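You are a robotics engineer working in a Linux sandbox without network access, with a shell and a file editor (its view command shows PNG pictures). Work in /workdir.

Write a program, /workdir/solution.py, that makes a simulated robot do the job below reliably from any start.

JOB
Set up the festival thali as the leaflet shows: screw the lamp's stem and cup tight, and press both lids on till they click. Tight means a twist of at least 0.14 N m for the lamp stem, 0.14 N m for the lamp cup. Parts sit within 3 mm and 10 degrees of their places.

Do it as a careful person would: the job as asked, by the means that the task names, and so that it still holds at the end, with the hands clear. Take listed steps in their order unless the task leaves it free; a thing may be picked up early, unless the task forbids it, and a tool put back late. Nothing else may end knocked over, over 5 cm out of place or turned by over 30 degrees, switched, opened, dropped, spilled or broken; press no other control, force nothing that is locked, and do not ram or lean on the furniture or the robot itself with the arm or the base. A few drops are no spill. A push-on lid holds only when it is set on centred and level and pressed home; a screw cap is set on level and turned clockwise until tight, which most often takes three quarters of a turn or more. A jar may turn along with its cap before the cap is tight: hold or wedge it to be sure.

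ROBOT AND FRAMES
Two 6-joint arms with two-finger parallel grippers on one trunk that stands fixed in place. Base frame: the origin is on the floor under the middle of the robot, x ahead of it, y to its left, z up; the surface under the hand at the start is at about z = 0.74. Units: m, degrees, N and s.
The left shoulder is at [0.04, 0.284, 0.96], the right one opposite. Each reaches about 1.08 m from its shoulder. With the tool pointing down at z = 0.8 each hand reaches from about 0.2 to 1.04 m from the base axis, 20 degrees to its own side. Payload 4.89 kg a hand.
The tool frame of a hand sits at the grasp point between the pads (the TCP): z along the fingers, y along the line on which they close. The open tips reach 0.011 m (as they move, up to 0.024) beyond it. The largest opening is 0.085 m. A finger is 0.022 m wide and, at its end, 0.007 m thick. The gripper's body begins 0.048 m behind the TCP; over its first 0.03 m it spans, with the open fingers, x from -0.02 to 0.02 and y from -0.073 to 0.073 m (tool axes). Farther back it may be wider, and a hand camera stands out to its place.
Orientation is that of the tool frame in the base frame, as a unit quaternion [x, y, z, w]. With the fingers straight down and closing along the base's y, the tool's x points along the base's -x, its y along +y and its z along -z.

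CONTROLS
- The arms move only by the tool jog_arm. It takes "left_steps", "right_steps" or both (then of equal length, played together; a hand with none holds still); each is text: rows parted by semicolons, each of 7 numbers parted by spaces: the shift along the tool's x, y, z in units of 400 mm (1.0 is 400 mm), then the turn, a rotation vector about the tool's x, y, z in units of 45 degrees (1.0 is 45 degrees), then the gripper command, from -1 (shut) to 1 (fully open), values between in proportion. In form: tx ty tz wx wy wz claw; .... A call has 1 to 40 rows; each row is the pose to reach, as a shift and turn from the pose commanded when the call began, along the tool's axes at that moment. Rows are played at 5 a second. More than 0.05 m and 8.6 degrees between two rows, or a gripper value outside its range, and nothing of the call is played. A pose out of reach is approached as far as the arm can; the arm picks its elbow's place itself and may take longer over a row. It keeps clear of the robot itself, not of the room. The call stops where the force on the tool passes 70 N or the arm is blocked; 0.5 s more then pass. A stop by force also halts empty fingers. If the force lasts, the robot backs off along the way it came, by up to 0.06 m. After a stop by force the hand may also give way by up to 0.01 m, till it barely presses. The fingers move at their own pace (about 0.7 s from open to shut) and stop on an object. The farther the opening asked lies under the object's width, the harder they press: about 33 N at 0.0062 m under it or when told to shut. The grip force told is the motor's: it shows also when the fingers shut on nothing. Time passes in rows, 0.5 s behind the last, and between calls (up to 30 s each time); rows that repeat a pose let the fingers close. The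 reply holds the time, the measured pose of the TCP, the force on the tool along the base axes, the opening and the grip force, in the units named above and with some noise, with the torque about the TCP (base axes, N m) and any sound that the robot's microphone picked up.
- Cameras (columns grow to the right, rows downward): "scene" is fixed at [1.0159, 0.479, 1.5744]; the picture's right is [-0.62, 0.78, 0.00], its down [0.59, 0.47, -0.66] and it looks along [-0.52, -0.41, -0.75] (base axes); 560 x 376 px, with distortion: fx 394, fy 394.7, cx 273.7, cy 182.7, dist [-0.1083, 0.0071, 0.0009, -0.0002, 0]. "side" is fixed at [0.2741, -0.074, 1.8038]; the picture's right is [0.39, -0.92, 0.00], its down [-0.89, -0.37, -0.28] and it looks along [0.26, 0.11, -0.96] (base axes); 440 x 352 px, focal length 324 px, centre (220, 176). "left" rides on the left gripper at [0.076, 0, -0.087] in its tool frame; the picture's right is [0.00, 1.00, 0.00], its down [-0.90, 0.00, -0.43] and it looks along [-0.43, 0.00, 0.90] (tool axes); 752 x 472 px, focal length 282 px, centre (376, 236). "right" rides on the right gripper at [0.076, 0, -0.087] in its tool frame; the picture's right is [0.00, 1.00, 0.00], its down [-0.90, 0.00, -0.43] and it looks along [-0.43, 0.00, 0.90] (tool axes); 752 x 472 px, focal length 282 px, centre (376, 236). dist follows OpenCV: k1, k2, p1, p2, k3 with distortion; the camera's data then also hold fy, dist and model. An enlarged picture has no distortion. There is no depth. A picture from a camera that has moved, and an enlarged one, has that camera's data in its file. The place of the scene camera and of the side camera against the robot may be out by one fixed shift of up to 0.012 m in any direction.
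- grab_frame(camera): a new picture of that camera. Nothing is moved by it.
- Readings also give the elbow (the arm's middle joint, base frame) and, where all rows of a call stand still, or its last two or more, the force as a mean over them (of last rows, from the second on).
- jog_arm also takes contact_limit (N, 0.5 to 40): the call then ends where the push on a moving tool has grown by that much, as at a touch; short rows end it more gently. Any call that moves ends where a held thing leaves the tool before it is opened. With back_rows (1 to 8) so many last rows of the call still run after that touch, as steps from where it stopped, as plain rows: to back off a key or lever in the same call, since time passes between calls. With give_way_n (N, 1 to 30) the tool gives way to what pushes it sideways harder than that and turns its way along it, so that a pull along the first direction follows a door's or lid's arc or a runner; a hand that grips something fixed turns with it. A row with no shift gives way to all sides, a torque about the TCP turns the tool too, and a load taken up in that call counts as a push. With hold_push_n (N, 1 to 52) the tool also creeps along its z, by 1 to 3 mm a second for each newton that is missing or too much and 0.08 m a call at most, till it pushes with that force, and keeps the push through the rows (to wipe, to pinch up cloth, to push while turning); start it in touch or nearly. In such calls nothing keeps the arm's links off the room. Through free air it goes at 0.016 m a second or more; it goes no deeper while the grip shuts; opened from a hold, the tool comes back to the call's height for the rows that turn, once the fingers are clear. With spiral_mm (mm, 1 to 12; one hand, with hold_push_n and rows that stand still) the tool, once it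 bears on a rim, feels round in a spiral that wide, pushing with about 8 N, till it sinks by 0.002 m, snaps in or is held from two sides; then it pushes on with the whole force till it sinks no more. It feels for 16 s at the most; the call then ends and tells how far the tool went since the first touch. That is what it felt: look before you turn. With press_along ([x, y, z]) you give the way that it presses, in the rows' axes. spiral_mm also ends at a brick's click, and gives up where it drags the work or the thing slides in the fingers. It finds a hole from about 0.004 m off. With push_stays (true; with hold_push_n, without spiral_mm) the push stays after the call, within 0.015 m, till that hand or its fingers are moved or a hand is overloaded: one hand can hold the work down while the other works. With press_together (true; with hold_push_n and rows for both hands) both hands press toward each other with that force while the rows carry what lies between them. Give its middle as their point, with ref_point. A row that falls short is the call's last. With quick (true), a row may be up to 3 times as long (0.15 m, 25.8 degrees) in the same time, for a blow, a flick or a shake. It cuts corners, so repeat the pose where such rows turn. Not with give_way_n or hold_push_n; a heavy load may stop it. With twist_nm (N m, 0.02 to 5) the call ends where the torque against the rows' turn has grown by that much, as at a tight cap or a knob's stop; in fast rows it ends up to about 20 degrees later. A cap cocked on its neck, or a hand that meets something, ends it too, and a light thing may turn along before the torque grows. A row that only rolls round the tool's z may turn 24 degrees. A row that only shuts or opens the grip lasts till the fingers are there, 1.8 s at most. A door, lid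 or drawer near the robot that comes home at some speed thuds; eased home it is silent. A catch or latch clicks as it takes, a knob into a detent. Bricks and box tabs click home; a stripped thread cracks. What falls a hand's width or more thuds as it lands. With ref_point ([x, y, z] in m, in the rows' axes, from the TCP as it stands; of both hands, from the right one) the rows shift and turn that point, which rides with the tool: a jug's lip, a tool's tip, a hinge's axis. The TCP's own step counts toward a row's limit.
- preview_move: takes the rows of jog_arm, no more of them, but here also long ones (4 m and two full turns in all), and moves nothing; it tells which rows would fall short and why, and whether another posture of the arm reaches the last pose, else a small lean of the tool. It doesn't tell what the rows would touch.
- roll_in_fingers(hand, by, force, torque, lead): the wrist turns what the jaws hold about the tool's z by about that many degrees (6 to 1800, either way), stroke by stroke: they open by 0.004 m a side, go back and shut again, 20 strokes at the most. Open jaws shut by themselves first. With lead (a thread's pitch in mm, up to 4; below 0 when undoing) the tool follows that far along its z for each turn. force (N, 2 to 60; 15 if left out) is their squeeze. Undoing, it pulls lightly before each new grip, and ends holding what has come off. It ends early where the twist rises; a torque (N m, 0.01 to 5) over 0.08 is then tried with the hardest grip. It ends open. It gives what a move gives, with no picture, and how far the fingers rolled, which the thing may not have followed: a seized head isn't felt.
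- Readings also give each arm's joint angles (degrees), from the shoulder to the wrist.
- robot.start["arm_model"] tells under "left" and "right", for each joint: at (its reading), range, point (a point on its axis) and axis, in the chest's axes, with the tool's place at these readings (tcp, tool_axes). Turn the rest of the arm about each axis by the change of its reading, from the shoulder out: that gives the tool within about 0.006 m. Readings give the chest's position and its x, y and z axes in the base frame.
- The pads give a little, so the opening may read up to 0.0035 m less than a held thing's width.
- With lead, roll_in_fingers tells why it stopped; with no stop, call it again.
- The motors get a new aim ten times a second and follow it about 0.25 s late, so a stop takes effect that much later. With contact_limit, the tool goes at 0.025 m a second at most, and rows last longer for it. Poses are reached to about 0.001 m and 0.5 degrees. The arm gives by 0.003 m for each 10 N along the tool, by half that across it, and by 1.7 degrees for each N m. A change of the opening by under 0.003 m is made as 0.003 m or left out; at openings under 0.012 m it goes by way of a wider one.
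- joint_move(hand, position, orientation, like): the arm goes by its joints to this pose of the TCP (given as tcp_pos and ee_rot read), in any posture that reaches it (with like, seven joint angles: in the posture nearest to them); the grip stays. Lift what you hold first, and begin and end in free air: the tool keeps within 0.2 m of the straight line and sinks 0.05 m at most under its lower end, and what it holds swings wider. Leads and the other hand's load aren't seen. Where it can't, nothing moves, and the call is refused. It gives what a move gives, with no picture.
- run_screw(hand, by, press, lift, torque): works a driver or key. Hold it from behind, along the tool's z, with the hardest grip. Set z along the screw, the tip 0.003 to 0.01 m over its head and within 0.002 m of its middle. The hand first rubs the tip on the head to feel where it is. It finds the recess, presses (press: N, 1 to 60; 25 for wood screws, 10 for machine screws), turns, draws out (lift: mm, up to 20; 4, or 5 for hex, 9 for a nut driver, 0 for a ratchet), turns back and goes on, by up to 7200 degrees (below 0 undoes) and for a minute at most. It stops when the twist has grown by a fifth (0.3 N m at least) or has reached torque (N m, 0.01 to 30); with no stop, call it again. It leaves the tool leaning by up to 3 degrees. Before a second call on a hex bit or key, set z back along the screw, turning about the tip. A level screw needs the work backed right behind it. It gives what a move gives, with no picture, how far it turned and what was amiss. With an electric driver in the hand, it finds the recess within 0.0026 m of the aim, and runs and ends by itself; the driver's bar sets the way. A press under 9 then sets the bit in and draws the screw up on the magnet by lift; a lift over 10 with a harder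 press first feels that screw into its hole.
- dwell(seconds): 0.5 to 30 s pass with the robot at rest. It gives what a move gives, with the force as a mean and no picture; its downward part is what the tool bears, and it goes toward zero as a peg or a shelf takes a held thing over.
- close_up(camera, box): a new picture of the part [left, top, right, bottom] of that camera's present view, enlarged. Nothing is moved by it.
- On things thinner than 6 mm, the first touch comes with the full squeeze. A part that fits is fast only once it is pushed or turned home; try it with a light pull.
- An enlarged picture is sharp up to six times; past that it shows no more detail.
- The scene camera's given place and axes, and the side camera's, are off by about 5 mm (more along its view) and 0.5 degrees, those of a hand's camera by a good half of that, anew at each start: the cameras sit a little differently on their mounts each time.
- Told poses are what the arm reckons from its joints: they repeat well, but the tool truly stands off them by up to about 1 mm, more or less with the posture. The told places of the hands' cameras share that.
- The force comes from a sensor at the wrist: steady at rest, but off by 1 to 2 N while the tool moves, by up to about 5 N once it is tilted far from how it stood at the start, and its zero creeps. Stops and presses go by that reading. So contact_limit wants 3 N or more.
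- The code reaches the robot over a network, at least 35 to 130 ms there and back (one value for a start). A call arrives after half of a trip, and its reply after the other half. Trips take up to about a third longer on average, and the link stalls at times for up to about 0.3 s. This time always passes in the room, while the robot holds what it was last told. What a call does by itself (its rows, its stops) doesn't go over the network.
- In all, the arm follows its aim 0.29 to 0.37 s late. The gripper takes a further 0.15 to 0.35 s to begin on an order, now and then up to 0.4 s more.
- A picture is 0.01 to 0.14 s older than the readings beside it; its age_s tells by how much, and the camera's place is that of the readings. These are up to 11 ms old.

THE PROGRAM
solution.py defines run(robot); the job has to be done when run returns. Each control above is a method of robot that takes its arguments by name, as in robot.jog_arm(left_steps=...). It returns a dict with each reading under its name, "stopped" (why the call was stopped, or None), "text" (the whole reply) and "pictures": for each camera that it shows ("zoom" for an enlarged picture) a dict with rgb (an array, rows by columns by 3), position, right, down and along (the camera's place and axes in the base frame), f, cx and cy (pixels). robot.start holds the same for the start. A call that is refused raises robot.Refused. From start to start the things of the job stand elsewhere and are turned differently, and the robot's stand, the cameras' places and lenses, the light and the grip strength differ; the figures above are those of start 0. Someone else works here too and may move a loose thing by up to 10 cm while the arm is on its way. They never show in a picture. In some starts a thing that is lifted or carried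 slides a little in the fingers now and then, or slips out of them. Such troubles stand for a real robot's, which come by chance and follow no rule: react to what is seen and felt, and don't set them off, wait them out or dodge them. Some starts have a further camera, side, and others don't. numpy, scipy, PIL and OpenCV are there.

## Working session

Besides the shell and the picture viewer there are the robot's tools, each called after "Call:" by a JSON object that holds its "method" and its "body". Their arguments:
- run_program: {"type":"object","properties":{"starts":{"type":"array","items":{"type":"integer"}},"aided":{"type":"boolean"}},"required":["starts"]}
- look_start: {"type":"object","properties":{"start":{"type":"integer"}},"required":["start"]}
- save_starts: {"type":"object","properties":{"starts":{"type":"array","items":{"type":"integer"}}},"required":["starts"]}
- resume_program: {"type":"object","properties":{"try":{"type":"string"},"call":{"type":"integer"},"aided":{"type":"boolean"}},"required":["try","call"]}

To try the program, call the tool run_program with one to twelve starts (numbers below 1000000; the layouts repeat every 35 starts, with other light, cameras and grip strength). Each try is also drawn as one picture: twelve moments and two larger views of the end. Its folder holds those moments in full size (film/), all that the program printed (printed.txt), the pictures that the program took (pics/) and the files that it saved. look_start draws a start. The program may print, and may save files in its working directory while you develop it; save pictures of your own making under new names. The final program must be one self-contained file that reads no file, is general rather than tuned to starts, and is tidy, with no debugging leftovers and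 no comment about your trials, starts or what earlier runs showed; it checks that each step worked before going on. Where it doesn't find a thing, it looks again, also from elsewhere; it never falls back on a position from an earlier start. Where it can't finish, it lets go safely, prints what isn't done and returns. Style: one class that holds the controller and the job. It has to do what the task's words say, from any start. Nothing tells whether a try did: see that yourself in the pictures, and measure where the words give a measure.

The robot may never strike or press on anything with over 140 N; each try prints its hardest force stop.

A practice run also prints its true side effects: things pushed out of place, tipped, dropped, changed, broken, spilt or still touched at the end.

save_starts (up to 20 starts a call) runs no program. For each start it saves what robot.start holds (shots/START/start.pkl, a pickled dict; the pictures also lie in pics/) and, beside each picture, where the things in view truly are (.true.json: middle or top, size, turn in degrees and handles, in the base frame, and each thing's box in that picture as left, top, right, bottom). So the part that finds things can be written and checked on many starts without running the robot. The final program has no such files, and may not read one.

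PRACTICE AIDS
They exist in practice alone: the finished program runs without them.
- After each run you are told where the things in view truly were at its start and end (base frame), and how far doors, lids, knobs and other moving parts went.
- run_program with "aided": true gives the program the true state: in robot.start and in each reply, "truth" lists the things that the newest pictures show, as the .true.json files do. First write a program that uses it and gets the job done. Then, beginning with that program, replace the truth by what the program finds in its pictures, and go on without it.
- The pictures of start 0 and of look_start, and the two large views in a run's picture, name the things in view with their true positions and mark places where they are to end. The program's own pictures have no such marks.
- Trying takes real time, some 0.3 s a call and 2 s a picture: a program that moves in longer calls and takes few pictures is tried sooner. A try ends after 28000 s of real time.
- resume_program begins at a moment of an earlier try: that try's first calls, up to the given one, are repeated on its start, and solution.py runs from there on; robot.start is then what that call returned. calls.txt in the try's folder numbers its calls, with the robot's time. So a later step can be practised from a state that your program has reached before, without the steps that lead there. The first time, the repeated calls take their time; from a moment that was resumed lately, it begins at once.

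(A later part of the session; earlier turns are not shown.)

View /workdir/runs/019_start69/film.png

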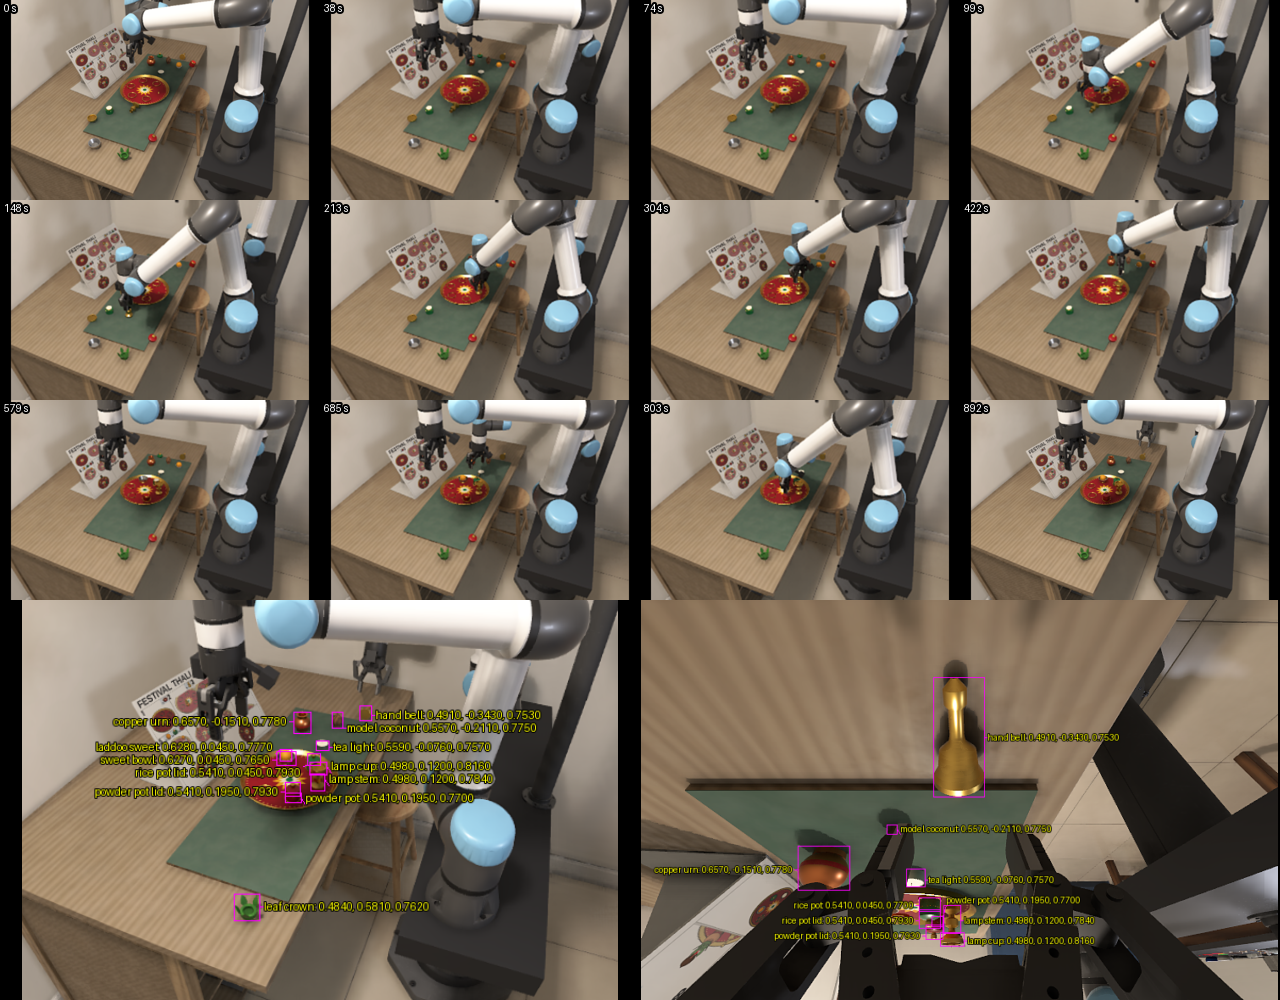

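```bash
cd /workdir; ls; wc -l src/*
```

```text
dev
pics
runs
shots
solution.py
src
start0
   50 src/a_head.py
   59 src/b_parts.py
  305 src/c_geom.py
  427 src/d_vision.py
  168 src/e_plan.py
  783 src/f_class.py
 1792 total
```

```bash
cd /workdir; cat src/a_head.py src/b_parts.py src/c_geom.py
```

```text
"""Sets up the festival thali with two arms and their hand cameras.

Each part is known by its shape and paint, and is found by fitting that model to close-ups.
It is stood upright if it lies, measured again in the fingers, seated by feel and then looked at.

Lengths are in metres unless a table says millimetres. A pose is a 4 x 4 matrix. The frame of a
part has its origin in the middle of its foot and z along its axis.
"""
from functools import lru_cache
from itertools import combinations, product
from types import SimpleNamespace

import cv2
import numpy as np
from scipy.optimize import least_squares
from scipy.spatial.distance import cdist
from scipy.spatial.transform import Rotation

MM = 0.001
UP = np.array([0.0, 0.0, 1.0])
DOWN = np.diag([-1.0, 1.0, -1.0])

# ------------------------------------------------------------------------------------- the job

# The parts in the leaflet's order, in degrees and mm:
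#   place    bearing of the part's place on the plate
#   on       the part that carries it
#   foot     height of its foot over the plate's floor when it is home
#   short    how far short of home it is set down or let go
#   tips     height of the fingertips over its foot while it is held
#   squeeze  how far under its width the jaws are driven
#   fixing   screwed tight, pressed home, set down by feel, or eased in where the fingers cannot follow
COLUMNS = ("place", "on", "foot", "short", "tips", "squeeze", "fixing")
JOB = {name: SimpleNamespace(**dict(zip(COLUMNS, row))) for name, *row in [
    ("stem", 180, None, 0, 4.4, 23, 15, "screw"),
    ("cup", 180, "stem", 52.2, 4.4, 9, 15, "screw"),
    ("bowl", -60, None, 0, 0, 12, 15, "set"),
    ("rice pot", -120, None, 0, 0, 10, 15, "set"),
    ("powder pot", 120, None, 0, 0, 10, 15, "set"),
    ("laddoo", -60, "bowl", 4.3, 3.7, 15, 1.7, "ease"),
    ("rice lid", -120, "rice pot", 26, 2, 14.5, 15, "press"),
    ("powder lid", 120, "powder pot", 26, 2, 14.5, 15, "press"),
    ("bell", 60, None, 0, 0, 52, 15, "set"),
    ("urn", 0, None, 0, 0, 18, 15, "set"),
    ("tea light", 180, "cup", 65.3, 0, 7.5, 3, "set"),
    ("crown", 0, "urn", 49.5, 0, 15, 4, "set"),
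    ("coconut", 0, "crown", 61, 3, 23, 8, "ease"),
]}
LEAF_BEARING = -90
LEAST_TORQUE, GOOD_TORQUE, THREAD_PITCH = 0.14, 0.21, 0.001

# ------------------------------------------------------------------------------------- the kit

# Outlines of the turned parts from the foot up: radius and height in mm. A word names the paint
# of the stretches that follow it.
POT = "{0} 0,0 19,0 19.8,.9 19.8,26 brass 16.4,26 16.4,30.8 15.4,32.1 {1} 14.4,32.1 0,32.1"
LID = ("{0} 0,7 16.7,7 16.7,.9 17.8,0 19.9,0 19.9,8.8 10.7,13.2 brass 5.2,13.2 5.2,17 6.8,17.9 6.8,24.5 "
       "5.6,26 0,26")
OUTLINES = {
    "stem": "brass 0,9 3.3,9 3.3,0 18.9,0 18.9,8.1 7,15.8 7,22.2 13.9,26.1 13.9,38.3 7,42.2 7,48.3 "
            "11,52.2 2.8,52.2 2.8,60 0,60",
    "cup": "brass 0,9 3.2,9 3.2,0 11.9,0 14.4,3.2 22.9,9.1 23.8,12.1 23.8,18.3 23.5,19.1 20.5,19.1 "
           "19.6,17.9 19.6,13.1 0,13.1",
    "bowl": "steel 0,0 19.8,0 19.8,6.9 26.3,12.2 27.5,22.4 25.3,22.4 15.5,4.3 0,4.3",
    "rice pot": POT.format("green", "white"),
    "powder pot": POT.format("red", "powder"),
    "laddoo": "white 0,0 13.4,0 18.2,13 orange 17.1,13 17.7,18.6 17,23 15.2,27.2 12.5,30.8 8.8,33.6 "
              "4.6,35.4 0,36",
    "rice lid": LID.format("green"),
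    "powder lid": LID.format("red"),
    "bell": "brass 0,0 19.8,0 19.8,5.3 15.3,13.9 13.4,27.7 5.8,34.9 4.9,40 4.9,60 7.5,62.9 7.5,69.5 "
            "2,75.8 0,75.8",
    "urn": "copper 0,0 19.6,0 19.6,7.9 23.4,12.4 25.9,17.1 red 28.1,21.6 copper 28.1,27.7 26.6,32.3 "
           "24.4,37.3 20.7,42 15.9,45.8 15.9,53 19,57 19,57.7 13.3,57.7 12.5,48.1 0,48.1",
    "tea light": "steel 0,0 18.9,0 white 18.9,15.7 0,15.7",
    "crown": "leaf 0,0 9.9,0 11.7,1.2 11.7,8.3 17.7,8.3 17.7,19.6 12.8,19.6 11.3,18.4 11.3,12.6 0,12.6",
    "coconut": "brown 0,0 10.7,0 10.7,9.1 14.1,12.8 16.2,17.4 17.2,21.9 17.3,26.5 16.4,30.9 14.6,35.1 "
               "12,38.8 8.4,42.4 5.9,45.2 2,52.9 0,52.9",
}
# Up to this height in mm a part's edges are frilled and make poor guides.
FRILLS = {"laddoo": 13.5}
# A leaf of the crown in mm: radius and height of its root, its lean in degrees, its thickness, and
# its half widths along its length.
LEAF_ROOT, LEAF_LEAN, LEAF_THICKNESS = (17, 16), 22.8, 1.5
LEAF_WIDTHS = [(0, 3.4), (9, 7.5), (19.8, 5), (29.3, 0.2)]
# Each paint's hues, from glossy to matt, and their scatter. A hue is the pair log(red / green),
# log(blue / green), counted from the hue of the board. The last two paints are the background.
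HUES = {
    "brass": ((0.22, -0.38), (0.46, -0.75), 0.11),
    "steel": ((0.10, 0.22), (0.18, 0.10), 0.035),
    "white": ((0.12, 0.12), (0.22, 0.04), 0.035),
    "green": ((-0.12, -0.16), (-0.85, -0.45), 0.07),
    "leaf": ((-0.07, -0.12), (-0.55, -0.90), 0.055),
    "red": ((0.55, 0.06), (1.70, 0.22), 0.10),
    "powder": ((1.25, 0.02), (1.55, -0.05), 0.06),
    "orange": ((0.50, -0.60), (0.58, -1.25), 0.05),
    "copper": ((0.60, -0.30), (1.10, -0.95), 0.06),
    "brown": ((0.45, -0.06), (0.58, -0.32), 0.04),
    "board": ((-0.03, 0.01), (0.03, 0.0), 0.03),
    "wood": ((0.23, 0.03), (0.35, -0.09), 0.03),
}
PAINTS = list(HUES)

# The plate's frame lies in the middle of its floor, with the stud on the side of -x.
PLATE_RADIUS, PLATE_FLOOR, PLATE_RIM = 0.14, 0.005, 0.011
SEAT_CIRCLE, RING_RADII, RING_HEIGHT = 0.086, (0.0207, 0.0237), 0.005
PETAL = [(50, 0, 0), (46, 2.1, 0), (42, 3.9, 0), (38, 5.4, 0), (34, 6.6, 0)]
BOARD_SIZE = np.array([0.32, 0.8, 0.009])
EASEL_SIZE = np.array([0.193, 0.42, 0.265])


# ------------------------------------------------------------------------------------ geometry

def length(vector):
    return float(np.linalg.norm(vector))


def unit(vector):
    return vector / np.maximum(np.linalg.norm(vector, axis=-1, keepdims=True), 1e-12)


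def angle_between(a, b):
    return float(np.degrees(np.arccos(np.clip(unit(a) @ unit(b), -1, 1))))


def pose_of(place=(0, 0, 0), axes=np.eye(3)):
    pose = np.eye(4)
    pose[:3, :3], pose[:3, 3] = axes, place
    return pose


def turn(axis, degrees):
    """The rotation matrix about an axis."""
    return Rotation.from_rotvec(unit(np.asarray(axis, float)) * degrees, degrees=True).as_matrix()


def swing(a, b):
    """The least rotation that takes direction a to direction b."""
    axis = np.cross(a, b)
    if np.linalg.norm(axis) < 1e-9:
        axis = np.cross(a, (0.6, 0.64, 0.48))
    return turn(axis, angle_between(a, b))


def apply(pose, points):
    return np.asarray(points) @ pose[:3, :3].T + pose[:3, 3]


def inverse(pose):
    return pose_of(-pose[:3, 3] @ pose[:3, :3], pose[:3, :3].T)


def shifted(pose, by):
    return pose_of(pose[:3, 3] + by, pose[:3, :3])


def turned(pose, rotation, about):
    return pose_of(about + rotation @ (pose[:3, 3] - about), rotation @ pose[:3, :3])


def tilt_of(pose):
    return angle_between(pose[:3, 2], UP)


def heading(degrees):
    """Level unit vectors at these angles from x."""
    angle = np.radians(degrees)
    return np.stack([np.cos(angle), np.sin(angle), np.zeros_like(angle)], -1)


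def nearest_zero(degrees, period):
    """The angle, less as many periods as bring it nearest to zero."""
    return (degrees + period / 2) % period - period / 2


def bearing(vector):
    return float(np.degrees(np.arctan2(vector[1], vector[0])))


# -------------------------------------------------------------------------------------- shapes
#
# A shape has wires and a skin. A wire row is a point of an edge, its tangent, the normals of the
# two faces that meet there and how clearly the edge shows when both are in view. A skin row is a
# surface point, its normal, its area and the number of its paint.

def wire_rows(points, tangents, face_a, face_b, clarity):
    columns = np.broadcast_arrays(points, tangents, face_a, face_b)
    return np.hstack([*columns, np.full((len(points), 1), clarity)])


def polygon_wires(corners, face, spacing):
    rows = []
    for a, b in zip(corners, np.roll(corners, -1, axis=0)):
        count = max(1, round(np.linalg.norm(b - a) / spacing))
        along = (np.arange(count)[:, None] + 0.5) / count
        rows.append(wire_rows(a + along * (b - a), unit(b - a), face, face, 1.0))
    return np.vstack(rows)


def circle_wires(middle, radius, count):
    angles = np.arange(count) * 360 / count
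    return wire_rows(middle + radius * heading(angles), heading(angles + 90), UP, UP, 1.0)


def flat_shape(wires):
    """A shape that consists of lines alone."""
    return SimpleNamespace(wires=wires, outline=None, skin=None, leaves=[], middle=np.zeros(3))


def parse_outline(text):
    corners, paints = [], []
    for word in text.split():
        if word in PAINTS:
            paint = PAINTS.index(word)
        else:
            corners.append([float(value) * MM for value in word.split(",")])
            paints.append(paint)
    return np.array(corners), paints[:-1]


def turned_shape(outline, paints, spacing=0.0022):
    steps = np.diff(outline, axis=0)
    normals = unit(steps[:, ::-1] * (1, -1))
    wires, skin = [], []

    def ring(radius, gap):
        count = max(6, round(2 * np.pi * radius / gap))
        return (np.arange(count) + 0.5) * 360 / count

    def spun(pair, angles):
        return pair[0] * heading(angles) + pair[1] * UP

    for k in range(1, len(outline) - 1):
        angles = ring(outline[k, 0], spacing)
        bend = angle_between(normals[k - 1], normals[k])
        clarity = 1.0 if paints[k - 1] != paints[k] else 0.5 * (bend > 40)
        wires.append(wire_rows(spun(outline[k], angles), heading(angles + 90),
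                               spun(normals[k - 1], angles), spun(normals[k], angles), clarity))
    for start, step, normal, paint in zip(outline, steps, normals, paints):
        count = max(1, round(length(step) / 0.004))
        for point in start + (np.arange(count)[:, None] + 0.5) / count * step:
            angles = ring(point[0], 0.005)
            area = 2 * np.pi * point[0] * length(step) / count / len(angles)
            skin.append(np.hstack([spun(point, angles), spun(normal, angles),
                                   np.tile((area, paint), (len(angles), 1))]))
    radius, height = outline.max(axis=0)
    solid = np.zeros((round(height / GRAIN) + 9, round(radius / GRAIN) + 9), np.uint8)
    mirrored = np.vstack([outline, outline[::-1] * (-1, 1)])
    cv2.fillPoly(solid, [np.round((mirrored / GRAIN + (0, 4)) * 16).astype(np.int32)], 1, shift=4)
    return SimpleNamespace(outline=outline, normals=normals, wires=np.vstack(wires), skin=np.vstack(skin),
                           solid=cv2.erode(solid, np.ones((5, 5), np.uint8)) > 0, leaves=[],
                           radius=radius, height=height, middle=height / 2 * UP)


def add_leaves(shape):
    widths = np.array(LEAF_WIDTHS) * MM
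    corners = np.array([(0, width, along) for along, width in [*widths, *widths[::-1] * (1, -1)]])
    blade = np.array([(0, side * width, along) for side in (-0.6, 0, 0.6)
                      for along, width in (widths[1:] + widths[:-1]) / 2])
    root = pose_of(np.insert(LEAF_ROOT, 1, 0) * MM, turn((0, 1, 0), LEAF_LEAN))
    for angle in range(0, 360, 72):
        leaf = pose_of(axes=turn(UP, angle)) @ root
        outline, face = apply(leaf, corners), leaf[:3, 0]
        shape.leaves.append((outline, face))
        for side in (face, -face):
            wires = polygon_wires(outline + side * LEAF_THICKNESS * MM / 2, side, 0.0022)
            wires[:, 9:] = np.column_stack([np.cross(wires[:, 3:6], face), np.full(len(wires), 0.2)])
            rest = np.tile([*side, 3.2e-5, PAINTS.index("leaf")], (len(blade), 1))
            shape.wires = np.vstack([shape.wires, wires])
            shape.skin = np.vstack([shape.skin, np.hstack([apply(leaf, blade), rest])])
    shape.radius, _, shape.height = apply(root, corners).max(axis=0)
    shape.middle = shape.height / 2 * UP


GRAIN = 0.0002


@lru_cache(maxsize=None)
def shape_of(name):
    shape = turned_shape(*parse_outline(OUTLINES[name]))
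    if name == "crown":
        add_leaves(shape)
    shape.frill = FRILLS.get(name, -1) * MM
    shape.cloud = np.vstack([shape.wires[::2, :3], shape.skin[:, :3]])
    return shape


def hidden_by_shape(shape, points, eye):
    """Which points the shape hides from the eye; all is in the shape's own frame."""
    rays = unit(eye - points)
    nearest = np.maximum(np.sum((shape.middle - points) * rays, axis=1) - 0.04, 0)
    reach = np.geomspace(0.001, 0.07, 22)
    samples = points[:, None] + (nearest[:, None] + reach)[..., None] * rays[:, None]
    rows, columns = shape.solid.shape
    row = np.clip(samples[..., 2] / GRAIN + 4.5, 0, rows - 1).astype(int)
    column = np.minimum(np.hypot(samples[..., 0], samples[..., 1]) / GRAIN + 0.5, columns - 1).astype(int)
    hidden = shape.solid[row, column].any(axis=1)
    for corners, face in shape.leaves:
        slope = rays @ face
        distance = (corners[0] - points) @ face / np.where(abs(slope) < 1e-6, 1e-6, slope)
        inward = np.cross(face, np.roll(corners, -1, axis=0) - corners)
        sides = (points + distance[:, None] * rays) @ inward.T - np.sum(inward * corners, axis=1)
        hidden |= (distance > 0.003) & ((sides > 0).all(axis=1) | (sides < 0).all(axis=1))
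    return hidden


def edges_seen(shape, eye):
    """Points, tangents and weights of the edges that show from the eye. Edges that cover each other
    share their weight."""
    wires = shape.wires
    sight = eye - wires[:, :3]
    face_a, face_b = np.sum(sight * wires[:, 6:9], 1) > 0, np.sum(sight * wires[:, 9:12], 1) > 0
    rows = np.hstack([wires[:, :6], np.where(face_a != face_b, 1.0, face_a * wires[:, 12])[:, None]])
    if shape.outline is not None:
        flanks = [rows]
        for a, b, (out, up) in zip(shape.outline, shape.outline[1:], shape.normals):
            cosine = (a[0] - up * (eye[2] - a[1]) / out) / (np.hypot(*eye[:2]) + 1e-9) if out > 0.01 else 1
            count = round(np.hypot(*(b - a)) / 0.0018)
            if abs(cosine) < 1 and count:
                line = a + (np.arange(count)[:, None] + 0.5) / count * (b - a)
                for way in heading(bearing(eye) + np.degrees(np.arccos(cosine)) * np.array([-1, 1])):
                    basis = np.array([way, UP])
                    flanks.append(np.hstack([line @ basis, np.tile([*unit(b - a) @ basis, 1], (count, 1))]))
        rows = np.vstack(flanks)
    rows = rows[rows[:, 6] > 0]
    if shape.outline is not None:
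        rows = rows[~hidden_by_shape(shape, rows[:, :3], eye)]
    rays = unit(eye - rows[:, :3])
    weights = rows[:, 6] * np.linalg.norm(np.cross(rows[:, 3:6], rays), axis=1)
    if shape.outline is not None:
        apart = cdist(rays, rays, "sqeuclidean") * np.sum((eye - shape.middle) ** 2)
        weights /= np.maximum(1, np.exp(-apart / (2 * MM ** 2)) @ weights / 1.2)
        weights[rows[:, 2] < shape.frill] *= 0.3
    return rows[:, :3], rows[:, 3:6], weights


def skin_seen(shape, eye):
    """Points, paints and apparent areas of the shape's skin that show from the eye."""
    facing = np.sum(unit(eye - shape.skin[:, :3]) * shape.skin[:, 3:6], axis=1)
    front = np.flatnonzero(facing > 0.2)
    front = front[~hidden_by_shape(shape, shape.skin[front, :3], eye)]
    return shape.skin[front, :3], shape.skin[front, 7].astype(int), shape.skin[front, 6] * facing[front]


def ring_marks(place):
    """The top of a ring at this bearing on the plate."""
    middle = SEAT_CIRCLE * heading(place) + RING_HEIGHT * UP
    return flat_shape(np.vstack([circle_wires(middle, radius, 24) for radius in RING_RADII]))


@lru_cache(maxsize=None)
def plate_marks(rings=False):
    """The print on the plate's floor and, if asked, the tops of its rings."""
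    wires = [circle_wires(0.12 * way, 0.0022, 6) for way in heading(np.arange(0, 360, 6))]
    wires.append(circle_wires(np.zeros(3), 0.01, 24))
    petal = np.array(PETAL) * MM
    for angle, side in product(range(0, 360, 30), (-1, 1)):
        line = petal * (1, side, 1) @ turn(UP, angle).T
        wires.append(wire_rows((line[1:] + line[:-1]) / 2, unit(np.diff(line, axis=0)), UP, UP, 1.0))
    if rings:
        wires += [ring_marks(place).wires for place in range(-120, 121, 60)]
    return flat_shape(np.vstack(wires))


@lru_cache(maxsize=None)
def board_outline():
    corners = np.array([(-1, -1, 0), (1, -1, 0), (1, 1, 0), (-1, 1, 0)]) * BOARD_SIZE / 2
    return flat_shape(polygon_wires(corners, UP, 0.008))


@lru_cache(maxsize=None)
def easel_outline():
    """The leaflet, which is the front of a tent; the tent's frame lies in the middle of its foot."""
    corners = np.array([(-0.5, -0.5, 0), (-0.5, 0.5, 0), (0, 0.5, 1), (0, -0.5, 1)]) * EASEL_SIZE
    return flat_shape(polygon_wires(corners, np.array([-0.94, 0, 0.34]), 0.008))


@lru_cache(maxsize=None)
def easel_cloud():
    """The tent, made a little larger than it is."""
    x, y = np.meshgrid(np.linspace(-0.5, 0.5, 101), np.linspace(-0.5, 0.5, 111))
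    return np.stack([x, y, 1 - 2 * abs(x)], -1).reshape(-1, 3) * (EASEL_SIZE + 0.012)


# ------------------------------------------------------------------------------------ the hand

def tip_reach(opening):
    """How far the fingertips stand beyond the TCP."""
    return np.sqrt(0.05715 ** 2 - (opening / 2 - 0.0058) ** 2) - 0.0328


def hand_boxes(opening):
    """Low and high corners of boxes, in the tool frame, that enclose the hand. The pads come first."""
    half, tip = opening / 2 / MM, tip_reach(opening) / MM
    finger = [(11, half, half + 7, tip - 38, tip),
              (8, half + 7, half + 13, tip - 42, tip - 6.5),
              (17, half, half + 22, tip - 52, tip - 38),
              (17, half, min(half + 36, 73), tip - 68, tip - 45),
              (19, 0, max(half + 31, 65), -96, tip - 68)]
    boxes = [((-x, min(side * a, side * b), back), (x, max(side * a, side * b), front))
             for x, a, b, back, front in finger for side in (-1, 1)]
    boxes += [((-20, -half - 5, -80), (20, half + 5, -46)), ((-40, -42, -190), (40, 42, -76)),
              ((40, -24, -126), (102, 24, -78)), ((-58, -24, -131), (-32, 24, -78)),
              ((-50, -50, -310), (50, 50, -190))]
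    return np.array(boxes) * MM


def hidden_by_hand(points, eye, opening):
    """Which points the fingers hide from the eye; all is in the tool frame."""
    boxes = hand_boxes(opening)[:11] + np.array([[-0.0006], [0.0006]])
    rays = eye - points
    crossings = (boxes[None] - points[:, None, None]) / np.where(rays == 0, 1e-9, rays)[:, None, None]
    enter, leave = crossings.min(axis=2).max(axis=2), crossings.max(axis=2).min(axis=2)
    return ((enter < leave) & (leave > 0) & (enter < 1)).any(axis=1)
```

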